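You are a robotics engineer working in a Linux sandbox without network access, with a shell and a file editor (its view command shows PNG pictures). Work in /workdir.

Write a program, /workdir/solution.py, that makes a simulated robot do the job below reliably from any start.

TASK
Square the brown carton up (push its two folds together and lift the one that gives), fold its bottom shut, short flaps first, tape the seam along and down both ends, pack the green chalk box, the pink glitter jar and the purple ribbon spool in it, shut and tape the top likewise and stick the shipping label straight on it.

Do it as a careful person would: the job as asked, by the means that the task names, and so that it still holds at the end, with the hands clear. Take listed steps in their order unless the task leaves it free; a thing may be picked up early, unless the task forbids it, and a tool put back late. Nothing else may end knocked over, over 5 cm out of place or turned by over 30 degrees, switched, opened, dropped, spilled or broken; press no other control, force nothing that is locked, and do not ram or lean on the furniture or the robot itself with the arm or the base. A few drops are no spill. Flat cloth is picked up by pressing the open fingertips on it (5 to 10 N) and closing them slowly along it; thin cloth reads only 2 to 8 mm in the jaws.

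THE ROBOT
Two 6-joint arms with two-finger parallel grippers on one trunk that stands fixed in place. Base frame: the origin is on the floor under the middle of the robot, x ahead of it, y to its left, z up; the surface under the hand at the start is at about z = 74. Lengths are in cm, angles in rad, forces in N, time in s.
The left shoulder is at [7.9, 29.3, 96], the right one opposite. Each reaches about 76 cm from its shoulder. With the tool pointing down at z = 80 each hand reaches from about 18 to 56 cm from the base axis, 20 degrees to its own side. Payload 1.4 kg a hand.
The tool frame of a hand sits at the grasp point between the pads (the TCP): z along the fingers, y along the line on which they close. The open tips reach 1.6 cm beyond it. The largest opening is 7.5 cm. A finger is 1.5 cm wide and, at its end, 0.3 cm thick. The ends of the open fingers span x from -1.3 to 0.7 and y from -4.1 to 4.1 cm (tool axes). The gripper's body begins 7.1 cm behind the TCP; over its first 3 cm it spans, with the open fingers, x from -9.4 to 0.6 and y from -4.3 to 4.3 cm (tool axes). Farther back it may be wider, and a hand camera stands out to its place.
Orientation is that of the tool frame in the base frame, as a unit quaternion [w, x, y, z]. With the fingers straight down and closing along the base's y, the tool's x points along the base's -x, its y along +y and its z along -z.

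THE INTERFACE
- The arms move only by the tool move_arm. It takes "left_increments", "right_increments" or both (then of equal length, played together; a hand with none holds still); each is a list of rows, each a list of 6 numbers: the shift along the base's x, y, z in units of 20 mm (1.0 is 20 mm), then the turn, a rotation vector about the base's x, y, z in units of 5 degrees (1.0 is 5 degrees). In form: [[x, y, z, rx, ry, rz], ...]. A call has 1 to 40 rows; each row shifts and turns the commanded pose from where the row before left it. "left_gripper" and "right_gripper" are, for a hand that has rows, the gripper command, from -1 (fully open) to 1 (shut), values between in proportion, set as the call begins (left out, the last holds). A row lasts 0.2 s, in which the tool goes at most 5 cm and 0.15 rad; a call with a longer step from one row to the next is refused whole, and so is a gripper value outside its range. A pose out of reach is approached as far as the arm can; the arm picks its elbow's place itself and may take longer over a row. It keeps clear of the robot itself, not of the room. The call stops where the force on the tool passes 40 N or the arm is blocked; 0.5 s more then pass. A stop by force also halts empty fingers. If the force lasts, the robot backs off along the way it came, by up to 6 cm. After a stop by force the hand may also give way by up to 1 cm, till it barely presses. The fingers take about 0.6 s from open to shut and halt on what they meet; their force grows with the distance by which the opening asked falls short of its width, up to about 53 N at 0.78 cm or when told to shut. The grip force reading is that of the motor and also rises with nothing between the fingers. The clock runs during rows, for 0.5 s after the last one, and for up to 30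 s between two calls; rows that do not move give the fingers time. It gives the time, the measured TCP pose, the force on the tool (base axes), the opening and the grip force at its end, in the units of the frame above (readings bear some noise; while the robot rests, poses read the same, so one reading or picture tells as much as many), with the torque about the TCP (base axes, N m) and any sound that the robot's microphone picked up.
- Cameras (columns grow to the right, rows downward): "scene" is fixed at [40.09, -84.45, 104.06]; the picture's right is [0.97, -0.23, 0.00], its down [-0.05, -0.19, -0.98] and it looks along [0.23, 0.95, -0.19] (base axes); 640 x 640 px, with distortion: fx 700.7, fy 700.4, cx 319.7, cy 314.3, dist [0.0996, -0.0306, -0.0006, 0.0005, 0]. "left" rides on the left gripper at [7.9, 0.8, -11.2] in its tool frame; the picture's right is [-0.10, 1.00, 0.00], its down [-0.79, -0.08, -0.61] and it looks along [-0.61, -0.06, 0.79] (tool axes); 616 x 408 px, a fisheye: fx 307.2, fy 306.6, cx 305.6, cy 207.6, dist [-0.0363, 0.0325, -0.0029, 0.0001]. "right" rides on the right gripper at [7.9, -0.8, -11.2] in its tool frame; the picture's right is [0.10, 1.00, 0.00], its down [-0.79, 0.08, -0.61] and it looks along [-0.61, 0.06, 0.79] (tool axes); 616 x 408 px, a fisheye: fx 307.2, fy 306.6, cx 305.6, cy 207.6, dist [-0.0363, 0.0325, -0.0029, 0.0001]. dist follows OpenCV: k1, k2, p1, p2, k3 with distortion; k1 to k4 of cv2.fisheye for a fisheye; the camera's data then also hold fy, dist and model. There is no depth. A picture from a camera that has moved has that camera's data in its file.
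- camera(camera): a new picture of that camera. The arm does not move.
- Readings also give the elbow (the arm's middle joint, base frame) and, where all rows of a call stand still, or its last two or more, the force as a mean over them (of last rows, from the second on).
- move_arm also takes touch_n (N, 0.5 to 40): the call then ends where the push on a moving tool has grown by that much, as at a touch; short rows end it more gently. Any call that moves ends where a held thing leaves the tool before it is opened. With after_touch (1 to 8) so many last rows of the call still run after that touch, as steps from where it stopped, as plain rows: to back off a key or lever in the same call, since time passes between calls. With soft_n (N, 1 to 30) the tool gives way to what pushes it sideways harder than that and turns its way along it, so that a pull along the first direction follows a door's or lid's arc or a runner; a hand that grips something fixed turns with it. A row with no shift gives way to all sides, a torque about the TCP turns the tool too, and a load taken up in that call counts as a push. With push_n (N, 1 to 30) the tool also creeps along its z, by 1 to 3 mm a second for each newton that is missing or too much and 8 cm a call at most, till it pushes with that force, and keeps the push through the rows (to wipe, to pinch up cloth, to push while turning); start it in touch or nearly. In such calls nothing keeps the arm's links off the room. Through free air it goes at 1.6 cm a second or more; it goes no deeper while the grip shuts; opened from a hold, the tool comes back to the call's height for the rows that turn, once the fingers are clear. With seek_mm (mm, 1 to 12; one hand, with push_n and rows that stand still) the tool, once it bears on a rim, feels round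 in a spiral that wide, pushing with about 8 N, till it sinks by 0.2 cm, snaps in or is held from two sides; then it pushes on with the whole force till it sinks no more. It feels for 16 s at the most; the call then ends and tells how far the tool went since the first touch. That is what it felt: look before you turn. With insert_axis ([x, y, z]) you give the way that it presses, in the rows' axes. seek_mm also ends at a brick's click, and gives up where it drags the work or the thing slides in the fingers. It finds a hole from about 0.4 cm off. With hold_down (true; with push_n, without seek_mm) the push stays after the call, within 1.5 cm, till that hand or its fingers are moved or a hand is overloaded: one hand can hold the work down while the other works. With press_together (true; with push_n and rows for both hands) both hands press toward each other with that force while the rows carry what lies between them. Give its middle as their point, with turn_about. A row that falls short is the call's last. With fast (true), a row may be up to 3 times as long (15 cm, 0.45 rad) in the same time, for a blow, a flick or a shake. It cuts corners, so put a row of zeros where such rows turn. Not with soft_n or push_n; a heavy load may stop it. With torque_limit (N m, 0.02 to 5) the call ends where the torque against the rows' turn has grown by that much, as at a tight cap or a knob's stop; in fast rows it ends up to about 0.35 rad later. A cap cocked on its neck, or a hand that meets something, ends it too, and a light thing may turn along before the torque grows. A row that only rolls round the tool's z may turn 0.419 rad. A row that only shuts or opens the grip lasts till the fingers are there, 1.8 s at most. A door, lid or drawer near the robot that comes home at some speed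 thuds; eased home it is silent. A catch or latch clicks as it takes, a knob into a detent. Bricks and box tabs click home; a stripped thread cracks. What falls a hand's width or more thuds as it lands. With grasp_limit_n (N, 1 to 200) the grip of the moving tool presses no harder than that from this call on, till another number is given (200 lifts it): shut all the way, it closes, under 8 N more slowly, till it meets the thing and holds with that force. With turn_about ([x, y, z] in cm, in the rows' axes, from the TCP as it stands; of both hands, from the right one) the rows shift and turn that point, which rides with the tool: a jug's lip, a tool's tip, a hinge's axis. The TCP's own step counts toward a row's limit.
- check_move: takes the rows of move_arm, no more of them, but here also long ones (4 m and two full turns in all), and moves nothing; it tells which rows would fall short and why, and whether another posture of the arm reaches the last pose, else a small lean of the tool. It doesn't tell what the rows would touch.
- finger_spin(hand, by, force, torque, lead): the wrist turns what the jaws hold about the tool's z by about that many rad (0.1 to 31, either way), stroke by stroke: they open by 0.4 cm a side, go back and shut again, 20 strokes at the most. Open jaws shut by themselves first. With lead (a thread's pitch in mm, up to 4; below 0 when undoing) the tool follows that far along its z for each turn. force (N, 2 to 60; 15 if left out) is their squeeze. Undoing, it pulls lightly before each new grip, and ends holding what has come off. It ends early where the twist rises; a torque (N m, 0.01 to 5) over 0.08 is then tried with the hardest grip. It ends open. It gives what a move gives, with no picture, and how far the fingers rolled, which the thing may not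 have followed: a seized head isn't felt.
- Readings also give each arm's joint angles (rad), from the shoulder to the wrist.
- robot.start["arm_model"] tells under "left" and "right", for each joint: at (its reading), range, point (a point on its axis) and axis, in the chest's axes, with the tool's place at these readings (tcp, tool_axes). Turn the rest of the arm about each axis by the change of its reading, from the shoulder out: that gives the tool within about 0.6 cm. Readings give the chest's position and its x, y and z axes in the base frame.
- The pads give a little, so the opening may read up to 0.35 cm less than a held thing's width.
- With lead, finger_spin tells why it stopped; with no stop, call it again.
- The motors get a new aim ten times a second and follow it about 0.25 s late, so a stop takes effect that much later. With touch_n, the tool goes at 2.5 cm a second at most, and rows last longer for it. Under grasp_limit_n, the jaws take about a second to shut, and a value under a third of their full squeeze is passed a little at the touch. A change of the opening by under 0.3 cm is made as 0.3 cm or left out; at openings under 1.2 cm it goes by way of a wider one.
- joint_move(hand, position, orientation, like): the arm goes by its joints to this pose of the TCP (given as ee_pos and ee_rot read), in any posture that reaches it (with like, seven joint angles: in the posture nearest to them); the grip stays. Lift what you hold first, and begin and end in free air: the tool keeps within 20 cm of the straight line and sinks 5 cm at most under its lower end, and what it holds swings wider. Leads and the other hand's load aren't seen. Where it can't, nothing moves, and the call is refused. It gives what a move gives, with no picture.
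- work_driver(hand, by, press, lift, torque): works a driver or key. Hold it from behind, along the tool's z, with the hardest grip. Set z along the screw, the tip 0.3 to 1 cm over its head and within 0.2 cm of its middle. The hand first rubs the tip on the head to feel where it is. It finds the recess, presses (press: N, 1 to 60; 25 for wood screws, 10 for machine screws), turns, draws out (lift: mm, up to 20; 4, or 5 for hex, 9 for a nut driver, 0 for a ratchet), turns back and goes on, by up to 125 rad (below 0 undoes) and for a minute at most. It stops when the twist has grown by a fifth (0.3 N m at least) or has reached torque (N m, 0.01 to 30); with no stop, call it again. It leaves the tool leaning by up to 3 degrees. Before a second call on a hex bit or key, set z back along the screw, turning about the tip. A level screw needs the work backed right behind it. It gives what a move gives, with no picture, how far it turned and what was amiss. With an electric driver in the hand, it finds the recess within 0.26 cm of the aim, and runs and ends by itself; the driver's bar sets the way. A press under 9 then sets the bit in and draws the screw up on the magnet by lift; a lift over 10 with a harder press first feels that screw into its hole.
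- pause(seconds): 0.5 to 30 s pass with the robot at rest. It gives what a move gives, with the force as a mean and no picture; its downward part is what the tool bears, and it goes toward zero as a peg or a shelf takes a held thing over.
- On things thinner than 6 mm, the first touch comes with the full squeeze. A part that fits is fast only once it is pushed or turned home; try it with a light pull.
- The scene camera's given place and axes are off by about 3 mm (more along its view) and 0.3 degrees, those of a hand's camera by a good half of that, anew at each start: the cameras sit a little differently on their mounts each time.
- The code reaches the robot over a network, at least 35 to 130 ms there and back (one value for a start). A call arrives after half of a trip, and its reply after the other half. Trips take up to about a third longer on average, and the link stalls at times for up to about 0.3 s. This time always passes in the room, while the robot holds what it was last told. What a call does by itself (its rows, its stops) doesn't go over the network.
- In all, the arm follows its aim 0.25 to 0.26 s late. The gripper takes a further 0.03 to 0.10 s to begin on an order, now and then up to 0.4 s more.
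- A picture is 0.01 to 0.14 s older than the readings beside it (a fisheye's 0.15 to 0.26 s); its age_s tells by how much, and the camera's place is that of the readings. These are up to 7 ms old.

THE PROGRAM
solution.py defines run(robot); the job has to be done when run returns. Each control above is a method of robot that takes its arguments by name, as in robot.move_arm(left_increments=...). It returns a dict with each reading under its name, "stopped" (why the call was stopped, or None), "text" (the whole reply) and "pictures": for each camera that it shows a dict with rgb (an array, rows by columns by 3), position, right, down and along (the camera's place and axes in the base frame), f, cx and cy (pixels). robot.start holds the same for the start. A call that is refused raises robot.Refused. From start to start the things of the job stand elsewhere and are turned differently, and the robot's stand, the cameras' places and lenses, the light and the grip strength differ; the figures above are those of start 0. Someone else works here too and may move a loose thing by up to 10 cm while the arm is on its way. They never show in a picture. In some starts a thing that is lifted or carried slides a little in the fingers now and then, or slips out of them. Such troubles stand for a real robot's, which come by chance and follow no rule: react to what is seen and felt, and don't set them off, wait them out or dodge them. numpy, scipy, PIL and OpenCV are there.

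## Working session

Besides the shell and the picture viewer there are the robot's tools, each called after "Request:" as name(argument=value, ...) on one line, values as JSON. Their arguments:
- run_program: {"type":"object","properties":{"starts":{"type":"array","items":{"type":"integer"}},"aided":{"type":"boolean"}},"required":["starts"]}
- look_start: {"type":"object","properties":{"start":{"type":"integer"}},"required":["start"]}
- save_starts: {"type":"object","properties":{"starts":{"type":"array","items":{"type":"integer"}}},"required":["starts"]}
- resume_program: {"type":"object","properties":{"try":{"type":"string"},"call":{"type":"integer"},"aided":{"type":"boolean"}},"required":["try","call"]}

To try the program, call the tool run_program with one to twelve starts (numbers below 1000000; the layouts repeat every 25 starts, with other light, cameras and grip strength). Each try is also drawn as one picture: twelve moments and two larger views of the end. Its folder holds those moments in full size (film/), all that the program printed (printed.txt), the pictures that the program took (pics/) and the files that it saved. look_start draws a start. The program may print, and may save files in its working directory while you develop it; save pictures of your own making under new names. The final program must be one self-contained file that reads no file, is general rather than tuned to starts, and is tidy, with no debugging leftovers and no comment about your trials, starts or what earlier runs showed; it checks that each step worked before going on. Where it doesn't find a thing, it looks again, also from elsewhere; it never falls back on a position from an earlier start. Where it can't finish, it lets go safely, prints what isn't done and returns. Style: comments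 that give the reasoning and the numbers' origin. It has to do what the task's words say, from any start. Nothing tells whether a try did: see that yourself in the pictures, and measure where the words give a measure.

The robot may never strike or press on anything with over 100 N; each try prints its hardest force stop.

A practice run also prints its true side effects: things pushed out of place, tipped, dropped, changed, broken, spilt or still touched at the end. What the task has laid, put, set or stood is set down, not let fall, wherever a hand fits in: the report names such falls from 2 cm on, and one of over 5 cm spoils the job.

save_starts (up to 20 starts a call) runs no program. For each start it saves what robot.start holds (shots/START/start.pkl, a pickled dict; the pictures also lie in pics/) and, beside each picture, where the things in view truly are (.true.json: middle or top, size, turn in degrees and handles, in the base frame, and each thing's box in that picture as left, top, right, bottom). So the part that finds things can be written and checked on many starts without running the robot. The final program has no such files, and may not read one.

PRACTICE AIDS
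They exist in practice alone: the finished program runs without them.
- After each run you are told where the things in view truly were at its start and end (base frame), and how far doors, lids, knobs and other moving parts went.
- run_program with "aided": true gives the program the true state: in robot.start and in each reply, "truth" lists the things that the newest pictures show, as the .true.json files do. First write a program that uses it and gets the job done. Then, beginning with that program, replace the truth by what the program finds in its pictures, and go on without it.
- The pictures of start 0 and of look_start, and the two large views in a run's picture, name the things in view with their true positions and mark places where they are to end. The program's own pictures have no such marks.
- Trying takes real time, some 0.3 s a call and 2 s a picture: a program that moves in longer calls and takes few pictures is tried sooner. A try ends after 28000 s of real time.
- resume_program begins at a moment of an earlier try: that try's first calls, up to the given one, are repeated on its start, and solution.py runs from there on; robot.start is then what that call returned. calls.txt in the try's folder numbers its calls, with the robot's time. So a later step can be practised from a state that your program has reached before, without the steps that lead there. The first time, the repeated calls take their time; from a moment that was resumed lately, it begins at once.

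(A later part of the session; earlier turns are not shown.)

```bash
cd /workdir; cat src/40_box.py src/50_flaps.py
```

```text
# ---------------------------------------------------------------- moving the carton

def pinch(pitch, splay, flip):
    """Tool pose, about the lying carton's middle, that pinches the upper long flap halfway along,
    the fingers pitch degrees off the flap's plane and splay degrees off the crease."""
    lean = vec(0, -cosd(pitch), -sind(pitch))
    return Pose(vec(0, CREASE, 7.15) - 3.5 * lean, axes(X * cosd(splay) + lean * sind(splay), y=flip * np.cross(lean, X)))


def standing_way(rig, lying, place):
    """How a hand takes the lying carton by a bottom flap and stands it on its top flaps at place:
    the side and the tool's poses, or None. No wrist can turn all of the quarter turn, so the flap
    bends a little at the start, and at the end the carton tips over its edge by itself."""
    stood = place @ Pose(R=rot(X, 90)) + OPEN_HALF * Z
    corners = np.array([(0, y, z) for y in (-OPEN_HALF, OPEN_HALF) for z in (-HALF[1], HALF[1])])

    def tilted(angle):
        return stood.turned(rot(place.R[:, 0], angle - 90), place(HALF[1] * Y))

    def fits(side, pose):
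        return rig.margin(side, pose) > 0.06 and from_trunk(arm_balls(side, inverse(side, pose)[0], hand_balls(6))[:-8]) > 1.0

    options = []
    for side, *grasp in (("left", 130, 1), ("left", 135, 1), ("left", 120, 1), ("right", 55, -1), ("right", 85, -1), ("right", 105, -1)):
        low = next((p for p in range(20, 50, 3) if all(fits(side, lying @ pinch(p, *grasp) + (back * lying.R[:, 1] - 1.8 * Z)) for back in (0, 7))), 0)
        high = next((p for p in range(90, 60, -2) if fits(side, tilted(p) @ pinch(0, *grasp) + 4 * Z)
                     and fits(side, stood @ pinch(p - 90, *grasp) + 4 * Z)), 0)
        if low and high:
            options.append((2 * high - low, low, high, side, grasp))
    for _, low, high, side, grasp in sorted(options, reverse=True):
        first, level, lift = lying @ pinch(low, *grasp), (0.6 - 3.5 * sind(low)) * Z, []
        for t in np.linspace(0, 1, 21)[1:]:
            pose = lying.toward(tilted(high), t)
            pose += (TABLE + 4.0 * min(1, 2 * t) - pose(corners)[:, 2].min()) * Z
            lift.append(pose @ pinch(low * max(0, 1 - 1.5 * t) ** 1.5, *grasp))
        if all(rig.margin(side, pose) > 0.02 for pose in lift):
            note("  stand", low, high, side, grasp)  # DEV
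            return side, [first + (7 * lying.R[:, 1] + level), first + level, first + Z, *lift,
                          tilted(high) @ pinch(0, *grasp), stood @ pinch(high - 90, *grasp)]
    return None


def stand_up(rig, carton, place):
    way = standing_way(rig, carton.middle(), place)
    if not way:
        raise Trouble("no hand can stand the carton up")
    side, (before, around, shut, *lift, on_edge, stood) = way
    park(rig, OTHER[side])
    travel(rig, side, before, gap=6.0)
    confirm(rig, carton)
    rig.go(side, around, speed=1.2)
    rig.go(side, shut, speed=0.6, gap=0, rest=1)
    st(rig, 'shut', side)  # DEV
    carton.expect(place=place, lying=False)
    rig.play({side: lift})
    rig.go(side, on_edge, stood, speed=0.7)
    rig.grip(side, 4)
    rig.shift(side, -2 * stood.R[:, 2], speed=1)
    rise(rig, side, 5, speed=1.2)


def flap_grips(height):
    """Pinches, in the standing carton's frame, of the near long flap whose crease is at that height."""
    return [Pose((x, 7.15, height + FLAP - 2.3), aslant(bearing, lean)) for lean in (0, 10, -10, 20, -20) for x in (0, -4, 4) for bearing in (0, 180)]


def carry_carton(rig, carton, goal):
    """Pinches the near long flap of the open carton and takes the carton toward goal, as far as the
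    wrist can turn, with its far edge just trailing on the table."""
    park(rig, "left")
    for part in (1, 0.6, 0.35):
        way = [carton.place.toward(goal, t) for t in np.linspace(0, part, 16)]
        score, grip = max(((min(0.8, ease(rig, "right", [pose @ grip for pose in way[::5]], 5, ["carton"])), grip)
                           for grip in flap_grips(carton.lid().p[2] - TABLE)), key=lambda option: option[0])
        if score > 0.3:
            break
    else:
        raise Trouble("the right hand cannot reach the carton's flap")
    travel(rig, "right", eased(rig, "right", way[0] @ grip + 6 * Z), gap=5.0)
    confirm(rig, carton)
    rig.go("right", way[0] @ grip, speed=1.2)
    rig.grip("right", 0)
    carton.expect(place=way[-1])
    rig.play({"right": [pose @ grip + 0.8 * Z for pose in way] + [way[-1] @ grip]})
    rig.grip("right", 4.0)
    rise(rig, "right", 6)


def pivot_grip(side, out=0.0):
    """Tool pose, about a point of an end wall, that touches it with one corner of one fingertip;
    the finger's edges stand off by some 20 degrees, or a crease would catch on them."""
    splay, pitch, roll, tip = {"left": (29, 120, 148, (-1.3, -2.3, 1.6)), "right": (72, 30, 30, (0.7, -2.3, 1.6))}[side]
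    inward = -SIDES[side] * X
    fingers = inward * cosd(splay) - (Y * cosd(pitch) + Z * sind(pitch)) * sind(splay)
    return tip_at(-(HALF[0] + out) * inward, axes(fingers, x=inward) @ rot(Z, roll), vec(*tip))


def turning_way(carton, goal):
    """Where the line between the two pivots is as the carton is taken, lifted and set down at goal.
    The pivots lie to the robot's side of its middle, so that its weight turns it."""
    hold, foot = (vec(3.4, 0), -HALF[[2, 1]]) if carton.lying else (vec(4.5, -0.5), -vec(HALF[1], OPEN_HALF))
    first = carton.middle() @ Pose((0, *hold))
    high = TABLE + np.hypot(*(hold - foot)) + 1.2
    last = goal @ Pose((0, -hold[1], hold[0] - foot[0] - 0.3))
    return first, first + (high - first.p[2]) * Z, last + (high - last.p[2]) * Z, last


def quarter_turn(rig, carton, goal):
    """Lifts the carton between two fingertips set on its end walls: it swings a quarter turn,
    top away from the robot, and is set down so. Two fingers a side would bind and slip."""
    first, high, over, last = turning_way(carton, goal)

    def carry(pose, speed, squeeze=6.0, rest=0):
        ends = {side: pose @ pivot_grip(side, -0.3) for side in SIDES}
        count = int(np.linalg.norm(ends["left"].p - rig.aim("left").p) / speed) + 3
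        rig.play({side: [rig.aim(side).toward(ends[side], (k + 1) / count) for k in range(count)] for side in SIDES},
                 pushes={side: squeeze * (0.08 * Z - g * pose.R[:, 0]) for side, g in SIDES.items()}, rest=rest)
        showpivots(rig, pose)  # DEV

    for side in SIDES:
        travel(rig, side, first @ pivot_grip(side, 3), gap=4.0)
    confirm(rig, carton)
    carry(first, 0.5, 0)
    carry(first, 0.5)
    carton.expect(place=goal, lying=not carton.lying, flaps=np.zeros(4), taped=False, sealed=True)
    carry(high, 0.4, rest=4)
    carry(over, 0.8)
    carry(last, 0.4)
    carry(last, 0.5, 0)
    rig.play({side: rig.line(side, last @ pivot_grip(side, 3), speed=0.7) for side in SIDES})


# ---------------------------------------------------------------- flaps
# Tool poses are in the carton's lid frame.

OVERBEND = 138  # a crease that is held there for some seconds springs back to about level


def short_flap_tool(side, angle):
    """The tool on a short flap at that angle, 5.4 cm from its crease, and the way it pushes. The
    fingers straddle the flap and one pad pushes: on anything slipperier the tube slides askew."""
    inward = -SIDES[side] * X
    along, normal = inward * sind(angle) + Z * cosd(angle), inward * cosd(angle) - Z * sind(angle)
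    point = -10.17 * inward - 0.4 * Z + 5.4 * along - 0.2 * normal
    if side == "right":
        return tip_at(point, aslant(95, np.interp(angle, (90, 150), (25, 22))), vec(0.2, -1.75, 1.6)), normal
    # The left hand has to lean toward its shoulder, so it rolls to keep its flank off the wall.
    R = aslant(0, np.interp(angle, (0, 45, 105, 150), (40, 36, 34, 25))) @ rot(Z, np.interp(angle, (45, 120), (90, 20)))
    return tip_at(point, R, vec(0.2, -1.5, 1.6)), normal


def fold_short(rig, carton):
    """Both hands fold both short flaps at once, so that their pushes on the light carton cancel."""
    lid = carton.lid()

    def at(side, angle, out=0.0, up=0.0):
        return lid @ (short_flap_tool(side, angle)[0] + vec(SIDES[side] * out, 0, up))

    for side, gap in (("left", 3.0), ("right", 3.5)):
        travel(rig, side, at(side, 0, 1.2, 4), gap=gap)
    confirm(rig, carton)
    rig.play({side: rig.line(side, at(side, 0, 1.2), at(side, 0), speed=0.8) for side in SIDES})
    now, forces = 0, dict.fromkeys(SIDES, 3.0)
    for goal in (9, 25, 40, 55, 75, 105, OVERBEND):
        normals = {side: lid.R @ short_flap_tool(side, goal)[1] for side in SIDES}
        for _ in range(3):
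            angles = np.linspace(now, goal, max(3, int((goal - now) / 5)) + 1)[1:]
            rig.play({side: [at(side, angle) for angle in angles] for side in SIDES},
                     pushes={side: forces[side] * normals[side] for side in SIDES})
            # A hand that lags pushes harder: the arm yields 1 cm to 1.2 N across the fingers.
            now, behind = goal, {side: -rig.lag(side) @ normals[side] for side in SIDES}
            for side in SIDES:
                forces[side] = np.clip(forces[side] + np.clip(1.2 * behind[side], -1.5, 2), 1, 8.5)
            showbox(rig, f'{goal} behind {f1(behind.values())} F {f1(forces.values())}')  # DEV
            if max(behind.values()) < 1.1:
                break
        if max(behind.values()) > 1.6:
            break  # a flap has caught; the next look shows what is left to do
    else:
        carton.flaps[:2] = 90
        rig.robot.pause(seconds=8)
    back = np.linspace(now - 8, 85 if now == OVERBEND else -8, 7)
    rig.play({side: [at(side, angle) for angle in back] for side in SIDES}, pushes=dict.fromkeys(SIDES, NO_PUSH))
    rig.play({side: rig.line(side, rig.aim(side) + (3 * Z - 5 * rig.aim(side).R[:, 2])) for side in SIDES})


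def long_flap_tool(g, angle, back=0.0):
    """The left hand pinching the left upper corner of a long flap (g = 1: the near one)."""
    along = -g * Y * sind(angle) + Z * cosd(angle)
    fingers = -X * cosd(17) - along * sind(17)
    return Pose(vec(9.0, 7.15 * g, 0) + 5.4 * along - back * fingers, axes(fingers, x=-along))


def crease_long(rig, carton, g):
    """Rolls a long flap in; it springs back to 40 degrees. A pinch turns it by torque alone,
    where a push from the side would slide the light carton away."""
    k = 2 if g > 0 else 3
    lid, first = carton.lid() @ Pose((7.3 * g * sind(carton.shear), 0, 0)), np.clip(carton.flaps[k], -10, 20)

    def through(*angles):
        return {"left": [lid @ long_flap_tool(g, angle) for angle in np.linspace(*angles)]}

    park(rig, "right")
    travel(rig, "left", lid @ long_flap_tool(g, first, 5), gap=5.0)
    confirm(rig, carton)
    rig.go("left", lid @ long_flap_tool(g, first), speed=1.0)
    rig.grip("left", 0)
    st(rig, 'shut', 'left')  # DEV
    rig.play(through(first, first, 2), pushes={"left": -3.8 * Z})
    rig.play(through(first, 76, 20), rest=12)
    showbox(rig)  # DEV
    carton.flaps[k] = 40
    rig.play(through(72, 46, 7), pushes={"left": NO_PUSH})
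    rig.grip("left", 3.0)
    rig.go("left", lid @ long_flap_tool(g, 46, 5), speed=1.2)


EDGE = vec(0.5, 0, 1.6)  # the fingertips' straight edge, which touches when the hand leans its way

HOLD = 11.5  # N; the creases yield to about 10, and at 14 the robot takes the arm for blocked


def holding_tool(z, lean):
    return tip_at(vec(6.5, 0, z), aslant(0, lean + max(0, z - 2)), EDGE)


def hold_shut(rig, carton):
    """Presses both creased long flaps down with the left hand's fingers, one on each."""
    lid = carton.lid()
    # The steeper the hand, the less its soft wrist bends.
    lean = next((lean for lean in range(28, 36, 2) if all(rig.margin("left", lid @ holding_tool(z, lean)) > 0.1 for z in (2, 7.5))), 36)
    travel(rig, "left", lid @ holding_tool(7.5, lean), gap=7.5)
    confirm(rig, carton)
    rig.go("left", lid @ holding_tool(3.5, lean), speed=0.7)
    rig.go("left", lid @ holding_tool(2, lean), speed=0.4, gap=4.0, push=-4 * Z)
    # The fingers now stay as they are: closing, they would drag one flap over the other.
    rig.go("left", lid @ holding_tool(0.2, lean), speed=0.25, push=-HOLD * Z, rest=3)
    st(rig, f'down {lean}', 'left'); showbox(rig)  # DEV
    if (rig.where("left")(EDGE) - lid.p)[2] > 1.6:
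        raise Trouble("the long flaps do not go down")
```

```bash
cd /workdir; cat src/80_plan.py src/90_main.py
```

```text
# ---------------------------------------------------------------- where to work
# Each stage needs both arms in certain poses round the carton. Its place is chosen so that these
# are in easy reach and clear of the feeder and the leaflet; loose things in the way are moved.

def dots(block):
    """A block as points, for measuring its distance from other blocks."""
    pose, half = block
    points = np.array(list(product(*[np.linspace(-h, h, int(h / 2) + 2) for h in half])))
    return np.column_stack([pose(points), np.zeros(len(points))])


def on_table(rig, points):
    """How far the outermost of the points is inside the table's edges."""
    return (TABLE_HALF - np.abs(rig.things["table"].inv()(points)[:, :2])).min()


def judge(rig, tools, solids):
    """For tools (side, pose, the hand's balls) and solid blocks: how well they fit in, as for ease
    but less a little for each loose thing in the way, and the balls that they take up."""
    margin = 10 * min(rig.margin(side, pose) for side, pose, _ in tools)
    if margin < 0:
        return margin - 9, None
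    arms = np.vstack([arm_balls(side, inverse(side, pose)[0], hand)[:-4] for side, pose, hand in tools])
    swept = np.vstack([arms, *map(dots, solids)])
    room = min(from_trunk(arms), *(to_block(swept, *rig.room[name]) for name in ("feeder", "leaflet")))
    crowd = sum(to_block(swept, *rig.room[name]) < 1.5 for name in ("gun", *ITEMS) if name in rig.room)
    return min(margin, room / 2, 1.2) - 0.08 * crowd, swept


def choose(what, options):
    """options: (score, balls, place). The best place and its balls."""
    score, swept, place = max(options, key=lambda option: option[0], default=(0, None, None))
    if swept is None:
        raise Trouble(f"there is no room to {what}")
    note("  place to", what, numbers_of(place), score)  # DEV
    return place, swept


def work_needs(place, sealed):
    """What shutting the bottom and turning the carton over takes, or, once that is sealed, the top and the label."""
    hand, carton = hand_balls(4), Carton(place)
    carton.lying, carton.sealed = False, sealed
    lid, with_gun = carton.lid(), np.vstack([hand, placed(WORK_GRIP.inv(), GUN_BALLS)])
    left = [*(long_flap_tool(g, angle) for g in (1, -1) for angle in (0, 76)), BRACE, holding_tool(0, 34), holding_tool(7.5, 34)]
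    tools = [("left", lid @ pose, hand) for pose in left]
    tools += [(side, lid @ short_flap_tool(side, angle)[0], hand) for side in SIDES for angle in (0, OVERBEND)]
    tools += [("right", lid @ gun_tool(*at), with_gun) for at in ((-15, TAIL, -10), (-AT_WALL, 1, -10), (AT_WALL, TAIL, 55), (15, 3, 27))]
    if sealed:
        tools += [("left", lid @ pinched(x, LABEL_Y, 1) @ label_grip(0), hand) for x in (3, 8)] + [("right", lid @ thumb(3.5, 0), hand)]
    else:
        for carton.lying in (False, True):
            tools += [(side, pose @ pivot_grip(side, out), hand) for side in SIDES for pose in turning_way(carton, place)[::3] for out in (0, 3)]
    return tools, [(place + 9 * Z, vec(HALF[0], HALF[1] if sealed else 12, 9))]


def choose_work(rig, sealed):
    """The seam points at the left arm, at about 137 degrees: only then do gun and left hand pass each other."""
    options, best = [], vec(50, -14.5) if sealed else vec(46.5, -13)
    for dx, dy, yaw in product(np.arange(-4, 4.1, 1), np.arange(-6, 6.1, 1.5), (134, 137, 140)):
        place = flat(*best + (dx, dy), yaw)
        score, swept = judge(rig, *work_needs(place, sealed))
        overhang = max(0, 0.5 - on_table(rig, place(cuboid(-HALF, HALF))))
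        options.append((score - 0.3 * overhang - 0.03 * np.hypot(dx, dy) - 0.02 * abs(yaw - 137), swept, place))
    return choose("fold and tape", options)


def choose_packing(rig, works):
    options, hand = [], hand_balls(6)
    for x, y, yaw in product(range(36, 52, 2), range(-12, 5, 2), range(30, 80, 10)):
        place = flat(x, y, yaw)
        tools = [("left", place @ pose + h * Z, hand) for pose in PACKED.values() for h in (0, 11)]
        if min(rig.margin(*tool[:2]) for tool in tools) > 0:
            way = [work.toward(place, t) for work in works for t in (0.33, 0.67, 1)]
            tools += [("right", max((pose @ grip for grip in flap_grips(HALF[2] + CREASE)[::5]), key=lambda tool: rig.margin("right", tool)), hand)
                      for pose in way[:4]]
            score, swept = judge(rig, tools, [(pose + 8.7 * Z, vec(*HALF[:2], 8.7)) for pose in way[:5]])
            overhang = max(0, 2.5 - on_table(rig, place(cuboid(-HALF, HALF) / 2)))
            options.append((score - 0.3 * overhang - 0.01 * np.hypot(x - 42, y + 4) - 0.003 * abs(yaw - 50), swept, place))
    return choose("pack", options)


def squaring_needs(place):
    tools = [("left", place @ fold_tool("left", FOLD + out, up), hand_balls(0)) for out, up in ((0, 0), (4, 1), (8, 10))]
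    tools += [("right", place @ rising_fold(angle), hand_balls(3)) for angle in (-1, 45, 90, 125)]
    return tools, [block_at("flat carton", place), (place @ Pose((12, 0, 11)), vec(14, 12.1, 3.5))]


def choose_squaring(rig, work):
    """The raised fold must be on the robot's right; the less the carton has to be slid, the better."""
    now, options = rig.things["flat carton"], []
    for place in [now] + [flat(*n) for n in product(range(42, 56, 3), range(-31, -6, 3), (numbers_of(now)[2], *range(70, 126, 11)))]:
        tools, solids = squaring_needs(place)
        if on_table(rig, place(np.array([X, -X]) * (FOLD + 1))) > 2 and place.R[1, 0] > 0.8:
            score, swept = judge(rig, tools, solids + [block_at("flat carton", pose) for pose in sliding_way(now, place)[1:-1]])
            shift, turn = np.linalg.norm(place.p - now.p), np.linalg.norm(log(place.R @ now.R.T))
            options.append((score - 0.01 * shift - 0.1 * turn - 0.1 * (shift > 1) - 0.1 * (turn > 0.01), swept, place))
    # Of these the best from which the carton can be stood up.
    fit_for = []
    for score, swept, place in sorted(options, key=lambda option: -option[0]):
        if swept is None or score < max([option[0] for option in fit_for], default=-9):
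            break
        way = standing_way(rig, place @ Pose((6.8, 0, HALF[1])), work)
        if way:
            stand_score, more = judge(rig, [(way[0], pose, hand_balls(6)) for pose in way[1][::4]], [])
            fit_for.append((score + min(0, stand_score - 0.5), swept if more is None else np.vstack([swept, more]), place))
    return choose("square the carton", fit_for)


def gun_places(rig, swept, grips):
    """Options, as for choose, to lay the gun clear of swept where it can be taken in those grips."""
    for x, y, yaw in product(range(38, 62, 3), range(-70, -42, 3), range(0, 100, 12)):
        place = flat(x, y, yaw) @ Pose(-BLOCKS["gun"][0].p * (1, 1, 0))
        score, more = judge(rig, [("right", place @ grip + h * Z, hand_balls(6)) for grip in grips for h in (0, 5)], [block_at("gun", place)])
        if more is not None:
            support = on_table(rig, place(np.array([(0, 0, 0), (-10.5, 11.7, 0), (-21, 3.4, 0)]))) - 1
            score = min(score, to_block(swept, *block_at("gun", place)) / 2, support)
            yield score - 0.005 * np.linalg.norm(place.p - rig.things["gun"].p), more, place


def clear_item(rig, name, swept, needed):
    """Moves a thing till its place has the best grade to be had, which must be the needed one at least:
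    1 if the left hand reaches it, 2 if it is also clear of swept, 3 if it can be packed from there."""
    def grade(pose, least=0):
        clear = to_block(swept, *block_at(name, pose)) > 1.5
        if clear and handiest(rig, "left", name, pose, PACKING_LEANS)[0] > 0.6:
            return 3
        return 1 + clear if least <= 1 + clear and handiest(rig, "left", name, pose, MOVING_LEANS)[0] > 0.3 else 0

    def places(side, grip, least):
        # The table's near left corner is filled first: there may be little room.
        corner = rig.things["table"]((6 - TABLE_HALF[0], TABLE_HALF[1] - 6, 0))
        others = [block for other, block in rig.room.items() if other != name]
        for x, y in sorted(product(range(24, 62, 2), range(-24, 46, 2)), key=lambda at: np.hypot(at[0] - max(corner[0], 32), at[1] - min(corner[1], 32))):
            spot = vec(x, y, TABLE + 1.5, ITEMS[name][1] / 2)[None]
            if on_table(rig, spot[:, :3]) > 4 and (least < 2 or to_balls(swept, spot) > 2) and min(to_block(spot, *block) for block in others) > 3:
                for pose in (flat(x, y, yaw) for yaw in range(0, 360, 20)):
                    if (grip_ease(rig, side, name, pose @ grip) > 0.6 and grade(pose, least) >= least
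                            and min(to_block(dots(block_at(name, pose)), *block) for block in others) > 2):
                        yield pose

    def better(side, grip):
        return next((place for least in range(3, grade(rig.things[name]), -1) for place in places(side, grip, least)), None)

    for _ in range(4):
        side = "left" if grade(rig.things[name]) else "right"
        if not better(side, handiest(rig, side, name, rig.things[name], MOVING_LEANS)[1]):
            break
        grip = take_item(rig, side, name, MOVING_LEANS)
        place = better(side, grip) or rig.things[name]
        note("  moves", name, side, numbers_of(rig.things[name]), numbers_of(place), grade(place))  # DEV
        set_down(rig, side, place)
    if grade(rig.things[name]) < needed:
        raise Trouble(f"found no place for the {name}")


# ---------------------------------------------------------------- the job
# Each step looks at what is there and does what is still missing, so it can be taken again.

class Job:
    def __init__(self, rig):
        self.rig, self.carton, self.gun_home = rig, None, None

    def look_round(self):
        survey(self.rig)
        self.gun_home = self.rig.things["gun"]

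    def make_room(self):
        rig = self.rig
        self.works, working = zip(*(choose_work(rig, sealed) for sealed in (False, True)))
        self.packing, packing = choose_packing(rig, self.works)
        self.squaring, squaring = choose_squaring(rig, self.works[0])
        self.swept = np.vstack([*working, packing])
        everything = np.vstack([self.swept, squaring, dots(rig.room["flat carton"])])
        # The nearest things first: they may bar the way to the others.
        for name in sorted(ITEMS, key=lambda name: np.hypot(*(rig.things[name].p[:2] - (6, 30)))):
            clear_item(rig, name, everything, 2)
        # The gun is turned on the table for the working grip; at once if it is in the way anyhow.
        self.stage, _ = choose("lay the gun", gun_places(rig, self.swept, (CARRY_GRIP, WORK_GRIP)))
        if to_block(squaring, *rig.room["gun"]) < 1.5:
            both = [option for option in gun_places(rig, everything, (CARRY_GRIP, WORK_GRIP)) if option[0] > 0.6]
            aside, _ = choose("lay the gun aside", both or gun_places(rig, everything, [CARRY_GRIP]))
            self.stage = aside if both else self.stage
            move_gun(rig, aside)

    def square(self):
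        rig = self.rig
        if "flat carton" in rig.room:
            for _ in range(8):
                if alike(measure_flat(rig), self.squaring, 1.8, 6):
                    break
                drag_flat(rig, self.squaring)
            else:
                raise Trouble("the flat carton does not slide into place")
            self.carton = square_up(rig)
        see_carton(rig, self.carton)

    def stand(self):
        if self.carton.lying:
            stand_up(self.rig, self.carton, self.works[0])
            see_carton(self.rig, self.carton)

    def bring(self, place, cm, degrees):
        """Carries the open carton to place; each try may leave it a little more off."""
        for slack in (1, 1, 1.3, 1.6, 2):
            if alike(self.carton.place, place, slack * cm, slack * degrees):
                return
            carry_carton(self.rig, self.carton, place)
            see_carton(self.rig, self.carton)
        raise Trouble("the carton does not come to stand where it should")

    def fold(self):
        rig, carton = self.rig, self.carton
        if carton.flaps[2:].max() < 20:
            self.bring(self.works[carton.sealed], 1.8, 4)
        for _ in range(7):
            if carton.flaps[:2].min() < 60:
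                fold_short(rig, carton)
            elif carton.flaps[2:].min() < 25:
                crease_long(rig, carton, -1 if carton.flaps[3] < 25 else 1)
            else:
                return
            see_carton(rig, carton)
        raise Trouble("the flaps do not stay folded")

    def tape(self):
        rig, carton = self.rig, self.carton
        park(rig, "left")
        move_gun(rig, self.stage)
        take_gun(rig, WORK_GRIP)
        tape_seam(rig, carton)
        lay_gun(rig, self.stage)
        views = see_carton(rig, carton)
        if carton.flaps[2:].min() < 70:
            raise Trouble("the tape does not hold the flaps")
        carton.flaps[:], carton.taped = 90, True
        dump_views(f'tape{int(carton.sealed)}.pkl', views, carton=carton)  # DEV

    def turn_over(self):
        rig, carton = self.rig, self.carton
        for _ in range(5):
            if carton.sealed and not carton.lying:
                return
            # After its first quarter turn its middle lies 3 cm beyond the work place, to end there.
            quarter_turn(rig, carton, self.works[0] @ Pose(-3 * Y * (not carton.lying)))
            see_carton(rig, carton)
        raise Trouble("the carton does not turn over")

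    def pack(self):
        rig, carton = self.rig, self.carton
        for name in ITEMS:
            if name in rig.things:
                self.bring(self.packing, 2.5, 8)
                clear_item(rig, name, dots(rig.room["carton"]), 3)
                pack_item(rig, name, carton)
                see_carton(rig, carton)

    def label(self):
        if not self.rig.arms["left"].holds:
            take_label(self.rig)
        stick_label(self.rig, self.carton)
        views = see_carton(self.rig, self.carton)
        dump_views('labelled.pkl', views, carton=self.carton)  # DEV

    def tidy(self):
        park(self.rig, "left")
        move_gun(self.rig, self.gun_home)
        park(self.rig, "right")

    def let_go(self):
        """After trouble: frees the hands, puts back what they carry and takes them out of the way."""
        rig = self.rig
        back_off(rig)
        for side, arm in rig.arms.items():
            name = arm.holds and arm.holds[0]
            if name == "gun" and abs(rig.gap(side) - HANDLE) < 0.4:
                lay_gun(rig, rig.things[name])
            elif name in ITEMS and holding(rig, side, name):
                set_down(rig, side, rig.things[name])
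            elif name and name != "label":
                # It has slipped out, and is looked for from under the hand on.
                fallen = rig.where(side) @ arm.holds[1].inv()
                put(rig, name, flat(*numbers_of(fallen)))
                arm.holds, arm.held, arm.weight, arm.push_at = None, np.zeros((0, 4)), 0.0, TIP
        for side in SIDES:
            park(rig, side)


STEPS = [("find the things", Job.look_round), ("make room", Job.make_room), ("square the carton", Job.square),
         ("stand it up", Job.stand), ("fold its bottom", Job.fold), ("tape its bottom", Job.tape),
         ("turn it over", Job.turn_over), ("pack it", Job.pack), ("fold its top", Job.fold), ("tape its top", Job.tape),
         ("stick the label on", Job.label), ("put the gun back", Job.tidy)]


def run(robot):
    job = Job(Rig(robot))
    work(job, STEPS)


def work(job, steps):
    """Takes each step, up to four times; says what is left undone if one will not work."""
    troubles = Trouble, job.rig.robot.Refused
    for k, (what, step) in enumerate(steps):
        for attempt in range(5):
            try:
                if attempt:
                    job.let_go()
                if attempt == 4:
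                    continue
                if attempt and job.carton:
                    see_carton(job.rig, job.carton)
                step(job)
                break
            except troubles as trouble:
                print(f"Could not {what}: {trouble}")
                trouble_note(trouble)  # DEV
        else:
            print("Not done:", ", ".join(what for what, _ in steps[k:]))
            return
        step_note(job, what)  # DEV
    print("The carton is packed, taped and labelled.")
```

```bash
cd /workdir; cat src/60_tape.py src/70_pack.py src/75_label.py
```

```text
# ---------------------------------------------------------------- the tape gun
# Frame: origin on the table under the pressure roller as the gun lies on its side plate,
# x from the handle to the head, y toward the blade and the roll.

ROLLER, MIDPLANE, HANDLE = 1.2, 2.9, 2.2  # the roller's radius, the middle plane's height, the handle's width
GUN_WEIGHT, GUN_MIDDLE = 3.5, vec(-12, 5, MIDPLANE)
GUN_BALLS = np.array([(0, 0, z, 1.4) for z in (-1.6, 0, 1.6)] + [(-3, 1.5, z, 1.8) for z in (-1.2, 1.2)]
                     + [(-10.5 + 2.8 * cosd(t), 6.2 + 2.8 * sind(t), 0, 2.9) for t in range(0, 360, 45)]
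                     + [(x, 3.35, 0, 1.9) for x in np.arange(-28.5, -14, 2.5)]) + (0, 0, MIDPLANE, 0)


def on_handle(x, camera_to_head):
    return Pose((x, 3.35, MIDPLANE - 0.4), axes(vec(sind(10), 0, -cosd(10)), y=-Y if camera_to_head else Y))


# Only the second grip lets the wrist lead the gun along the seam, and only the first reaches it at home.
CARRY_GRIP, WORK_GRIP = on_handle(-23, False), on_handle(-19, True)


def burden(rig, grip):
    """Tells the right arm that it bears the gun in this grip, or (None) nothing."""
    arm = rig.arms["right"]
    arm.weight, arm.held, arm.push_at = 0.0, np.zeros((0, 4)), TIP
    arm.holds = grip and ("gun", grip)
    if grip:
        arm.weight, arm.weight_at = GUN_WEIGHT, grip.inv()(GUN_MIDDLE)
        arm.held, arm.push_at = placed(grip.inv(), GUN_BALLS), grip.inv()(MIDPLANE * Z)


def take_gun(rig, grip):
    find(rig, "gun", "right")
    gun, _ = close_in(rig, "right", "gun", lambda gun: grip, 6.0, hover=7)
    rig.go("right", gun @ grip + 3 * Z)
    rig.settle("right")
    rig.go("right", gun @ grip, speed=0.7)
    rig.grip("right", 0, grasp_limit_n=200)
    st(rig, 'gun', 'right')  # DEV
    if abs(rig.gap("right") - HANDLE) > 0.4:
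        raise Trouble("missed the gun's handle")
    burden(rig, grip)
    del rig.room["gun"]
    rig.shift("right", 5 * Z, speed=1.0)
    showgun(rig, grip)  # DEV


def lay_gun(rig, place):
    grip = rig.arms["right"].holds[1]
    travel(rig, "right", place @ grip + 4 * Z, speed=2.2)
    rig.settle("right")
    showgun(rig, grip)  # DEV
    rig.go("right", place @ grip, speed=0.6)
    burden(rig, None)
    rig.grip("right", 6.0)
    put(rig, "gun", place)
    rise(rig, "right", 7)


def move_gun(rig, place):
    for _ in range(3):
        if alike(rig.things["gun"], place, 2.5, 8):
            return
        take_gun(rig, CARRY_GRIP)
        lay_gun(rig, place)
        find(rig, "gun", "right")
    raise Trouble("the gun does not come to lie where it should")


def gun_tool(x, z, lean):
    """The tool, in the carton's top frame, with the roller at (x, z) and the handle leaning lean
    degrees the way it goes."""
    along, toward_blade = vec(-sind(lean), 0, -cosd(lean)), vec(-cosd(lean), 0, sind(lean))
    return Pose((x, 0, z), np.column_stack([along, toward_blade, np.cross(along, toward_blade)])) @ Pose(-MIDPLANE * Z) @ WORK_GRIP


AT_WALL = HALF[0] + ROLLER
TAIL = -4.1  # where the strip ends on each end wall: short of the other seam's strip
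BRACE = tip_at(vec(6, -5.6, 0), aslant(-60, 68), EDGE)  # beside the gun's way, on the far flap


def tape_seam(rig, carton):
    """Rolls one strip up the right end, along the seam and down the left end, where the blade cuts
    it. The left hand holds the flaps down, then the carton against the roller's push."""
    top, arm = carton.top(), rig.arms["right"]

    def roll(x, z, lean, ahead, down, rest=0):
        held = vec(0, 0, rig.arms["left"].push[2]) - 0.6 * ahead * top.R[:, 0]
        rig.play({"right": rig.line("right", top @ gun_tool(x, z, lean), speed=0.5, spin=0.05), "left": [rig.aim("left")]},
                 pushes={"right": top.R @ vec(ahead, 0, -down), "left": held}, rest=rest)
        at = top.inv()(rig.where("right")(arm.push_at))
        note(f'#{rig.robot.n}', f1((x, z, lean, ahead, down)), 'at', f1(at), 'box', f1((top.inv() @ true_box(rig)).p[:2]), rig.reply.get('heard', ''), flapstr(rig.robot.truth)[10:24])  # DEV
        return at

    def lay(x, z, lean, ahead, down, rest=0):
        """The tape sticks only under some 3 N, and then it is heard to rip off the roll."""
        rig.sounds = ""
        for harder in (1, 1.2, 1.4):
            if np.linalg.norm(roll(x, z, lean, harder * ahead, harder * down, rest) - (x, 0, z)) > 2:
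                raise Trouble("the roller is off its way")
            if "snap" in rig.sounds:
                raise Trouble("the tape has torn")
            if "rip" in rig.sounds:
                return
            rest = 2
        raise Trouble("the tape does not stick")

    travel(rig, "right", top @ gun_tool(-15, TAIL, -10), speed=2.2)
    hold_shut(rig, carton)
    roll(-AT_WALL - 0.9, TAIL, -10, 0, 0)
    rig.settle("right", point=arm.push_at)
    showgun(rig, WORK_GRIP)  # DEV
    roll(-AT_WALL, TAIL, -10, 0, 0)
    lay(-AT_WALL, TAIL, -10, 5, 0, rest=2)
    lay(-AT_WALL, -0.9, -10, 5, 0)
    # Over the edge the roller springs forward, 1.2 cm for each newton; it goes on from where it has got to.
    for z in np.arange(-0.5, 2.5, 0.4):
        x = roll(-AT_WALL + max(0, z), z, -10, 2.8, 0)[0]
        if x > -9.0:  # the long flaps begin 0.7 cm short of the wall
            break
    arm.aim, arm.push = top @ gun_tool(x, ROLLER - 0.2, -10), -5 * Z
    lay(-4, ROLLER - 0.3, -10, 0.3, 5.5)
    carton.flaps[:] = 90
    rig.play({"left": [rig.aim("left")] * 2}, pushes={"left": NO_PUSH})
    rig.go("left", rig.aim("left") + (3 * Z + 2 * top.R[:, 0]), speed=1)
    rig.go("left", top @ BRACE + 3 * Z, top @ BRACE + 1.5 * Z, gap=0)
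    rig.go("left", top @ BRACE, speed=0.5)
    rig.play({"left": [top @ BRACE] * 3}, pushes={"left": -9.5 * Z})
    lay(2, ROLLER - 0.3, 20, 0.3, 5.5)
    lay(9.3, ROLLER - 0.3, 55, 0.3, 5.5)
    for x in np.arange(9.8, 14, 0.5):
        if roll(x, ROLLER - 0.3, 55, 0.3, 4.5)[2] < -0.3:
            break
    roll(AT_WALL, -1.8, 55, -3, 0.5)
    roll(AT_WALL, -1.9, 55, -5, 0)
    lay(AT_WALL, TAIL, 55, -5, 0)
    # Raising the handle by some 20 degrees brings the blade onto the tape.
    roll(AT_WALL, TAIL, 27, -3.5, 0)
    roll(AT_WALL, TAIL, 27, 0, 0)
    roll(AT_WALL + 3, TAIL, 27, 0, 0)
    rig.go("right", top @ gun_tool(AT_WALL + 4, 3, 27), speed=1)
    rig.play({"left": [rig.aim("left")] * 2}, pushes={"left": NO_PUSH})
    rig.shift("left", 5 * Z)
    rig.room["carton"] = carton.block()


# ---------------------------------------------------------------- the things to pack
# Frame of each: origin under its middle, x along its length.

PACKING_LEANS, MOVING_LEANS = (-10, -20), (-20, -30, -10, 5, 20, 35, 48)


def packed(x, y, z, bearing, sideways, endways):
    return Pose((x, y, z), exp(np.radians([sideways, endways, 0])) @ rot(Z, bearing) @ DOWN)


# Where the tool lets each go, in the carton's frame. The hand with its camera is longer than the
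# carton, so it leans away from the camera, which then clears the flaps.
# They stand in a row with the tall jar in the middle, where the short flaps do not reach down.
PACKED = {"chalk box": packed(-7.2, 0, 5.3, 0, -4, 11), "glitter jar": packed(2.0, -1.0, 5.7, 180, -7, -11),
          "ribbon spool": packed(7.2, 0.8, 5.7, 185, 4, -6)}


def item_grip(name, bearing, lean):
    """Tool pose, in a thing's frame, whose fingertips reach 1.5 cm down its sides. The chalk box
    is taken near one end, so that the rest of it lies under the palm."""
    along = 2.0 * cosd(bearing) * (name == "chalk box")
    return Pose((along, 0, ITEMS[name][2] - 1.5), aslant(bearing, lean)) @ Pose((0.3, 0, -1.6 + abs(lean) / 90))


def grip_ease(rig, side, name, tool):
    if rig.margin(side, tool) < 0.02:
        return -1.0
    return min(1.5, ease(rig, side, [tool, eased(rig, side, tool + 6 * Z)], ignore=(name, "table", "other arm")))


def handiest(rig, side, name, pose, leans):
    """The ease of the best grip on a thing at pose, and that grip; of equals, the earlier lean."""
    best = (-9, None)
    for lean in leans:
        grips = [item_grip(name, bearing, lean) for bearing in range(0, 360, 180 if name == "chalk box" else 15)]
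        option = max(((grip_ease(rig, side, name, pose @ grip), grip) for grip in grips), key=lambda option: option[0])
        if option[0] > best[0] + 0.1:
            best = option
        if best[0] > 1.0:
            break
    return best


def holding(rig, side, name):
    return -0.7 < rig.gap(side) - ITEMS[name][1] < 0.4


def take_item(rig, side, name, leans):
    def choose(pose):
        score, grip = handiest(rig, side, name, pose, leans)
        if score < 0:
            raise Trouble(f"the {name} is out of reach")
        return grip

    park(rig, OTHER[side])
    item, grip = close_in(rig, side, name, choose, 7.5)
    rig.go(side, item @ grip + 2.5 * Z)
    rig.settle(side)
    rig.go(side, item @ grip, speed=0.6)
    rig.grip(side, 0, grasp_limit_n=20)  # thirty times their weight, and short of denting them
    st(rig, name, side); showitem(rig, name, side)  # DEV
    if not holding(rig, side, name):
        raise Trouble(f"missed the {name}")
    del rig.room[name]
    arm = rig.arms[side]
    arm.holds = name, grip
    arm.held = placed(grip.inv(), np.array([(x * (ITEMS[name][0] - 4.6), 0, 1.5, 3.0) for x in (-0.5, 0.5)]))
    rise(rig, side, 6)
    return grip


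def let_go(rig, side, height):
    arm = rig.arms[side]
    name = arm.holds[0]
    if not holding(rig, side, name):
        raise Trouble(f"lost the {name}")
    rig.grip(side, ITEMS[name][1] + 0.9, grasp_limit_n=200)
    arm.holds, arm.held = None, np.zeros((0, 4))
    rise(rig, side, height, speed=1.2)


def set_down(rig, side, place):
    name, grip = rig.arms[side].holds
    travel(rig, side, eased(rig, side, place @ grip + 5 * Z))
    rig.go(side, place @ grip + 2 * Z)
    rig.settle(side)
    rig.go(side, place @ grip + -0.2 * Z, speed=0.5)
    let_go(rig, side, 6)
    put(rig, name, place)


def packing_way(rig, name, place):
    """Straight down, but a centimetre farther from the end wall till the thing is inside."""
    inward = -np.sign(PACKED[name].p[0]) * (name != "glitter jar") * X
    return [eased(rig, "left", place @ (PACKED[name] + (h * Z + (h > 3) * inward))) for h in (18, 14, 11, 8, 5, 2.5, 0)]


def pack_item(rig, name, carton):
    take_item(rig, "left", name, PACKING_LEANS)
    way = packing_way(rig, name, carton.place)
    travel(rig, "left", way[0])
    confirm(rig, carton)
    rig.go("left", way[1])
    rig.settle("left")
    rig.go("left", *way[2:], speed=0.8)
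    st(rig, 'in', 'left'); showbox(rig); showitem(rig, name)  # DEV
    let_go(rig, "left", 16)
    showitem(rig, name)  # DEV
    del rig.things[name]


# ---------------------------------------------------------------- the label

LABEL_Y = 3.4  # beside the seam, as on the leaflet


def label_grip(slant):
    """The left hand, in the frame of the point where it pinches the label flat, slant degrees off the label's length."""
    return tip_at(np.zeros(3), rot(Y, 15) @ rot(Z, slant) @ axes(X, y=Z))


def pinched(x, y, z):
    """That point over the carton, the label hanging toward the right end."""
    return Pose((x, y, z), rot(Z, 180))


def thumb(x, z):
    return tip_at(vec(x, LABEL_Y, z), aslant(150, 30), EDGE)


def take_label(rig):
    """Pinches the end that stands out over the feeder's peeling edge, and draws the label off."""
    def way(slant):
        tool = feeder @ Pose((-3.2, 0, 7.5)) @ label_grip(slant)
        return [tool + -5 * tool.R[:, 2], tool] + [tool + feeder.R @ by for by in (vec(-4, 0, 1.5), vec(-9, 0, 5.5))]

    park(rig, "right")
    feeder = find(rig, "feeder", "left")
    slant = max((0, 15, -15, 30, -30, 45, -45), key=lambda slant: min(0.8, ease(rig, "left", way(slant), 2.5, ["feeder"])))
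    before, around, *off = way(slant)
    travel(rig, "left", before, gap=2.5)
    rig.settle("left")
    rig.go("left", around, speed=0.8, rest=2)
    rig.grip("left", 0)
    st(rig, f'label {slant}', 'left'); showlabel(rig, rig.things["feeder"])  # DEV
    arm = rig.arms["left"]
    arm.holds = "label", label_grip(slant)
    arm.held = placed(label_grip(slant).inv(), np.array([(2.5, 0, -1, 3.5), (5.5, 0, -3, 3.5)]))
    rig.go("left", *off, speed=0.5)


def stick_label(rig, carton):
    """Lays the label's hanging end on the carton, pins it with the right hand, lets go of the other
    end and dabs it down: wiping would drag the carton along."""
    top, grip = carton.top(), rig.arms["left"].holds[1]

    def at(x, z):
        return top @ pinched(x, LABEL_Y - 0.3, z) @ grip

    def dab(x, stay=False):
        travel(rig, "right", top @ thumb(x, 3), gap=3.0)
        rig.go("right", top @ thumb(x, 0), speed=0.6)
        rig.play({"right": [top @ thumb(x, 0)] * 3}, pushes={"right": -6 * Z}, rest=2)
        if not stay:
            lift()

    def lift():
        rig.play({"right": [rig.aim("right")] * 2}, pushes={"right": NO_PUSH})
        rig.shift("right", 3 * Z, speed=0.7)

    travel(rig, "left", at(2.8, 7))
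    rig.settle("left")
    dump_views('label.pkl', list(islice(outlooks(rig, "right", top(vec(-1, LABEL_Y, 4)), (26, 33), (20, 40), ["carton"]), 1)) + [rig.look('scene'), rig.look('left')], top=top, tool=rig.where('left'), truth=rig.robot.ever); showlabel(rig, top)  # DEV
    confirm(rig, carton)
    rig.go("left", at(2.8, 3.5), at(3.1, 1.2), speed=0.45, rest=2)
    showlabel(rig, top)  # DEV
    rig.arms["left"].holds, rig.arms["left"].held = None, np.zeros((0, 4))
    dab(-3.5, stay=True)
    rig.grip("left", 1.5)
    rig.go("left", at(8, 2), speed=0.5)
    rig.go("left", at(11, 8))
    lift()
    park(rig, "left")
    for x in (0, 3.5):
        dab(x)
    showlabel(rig, top)  # DEV
```

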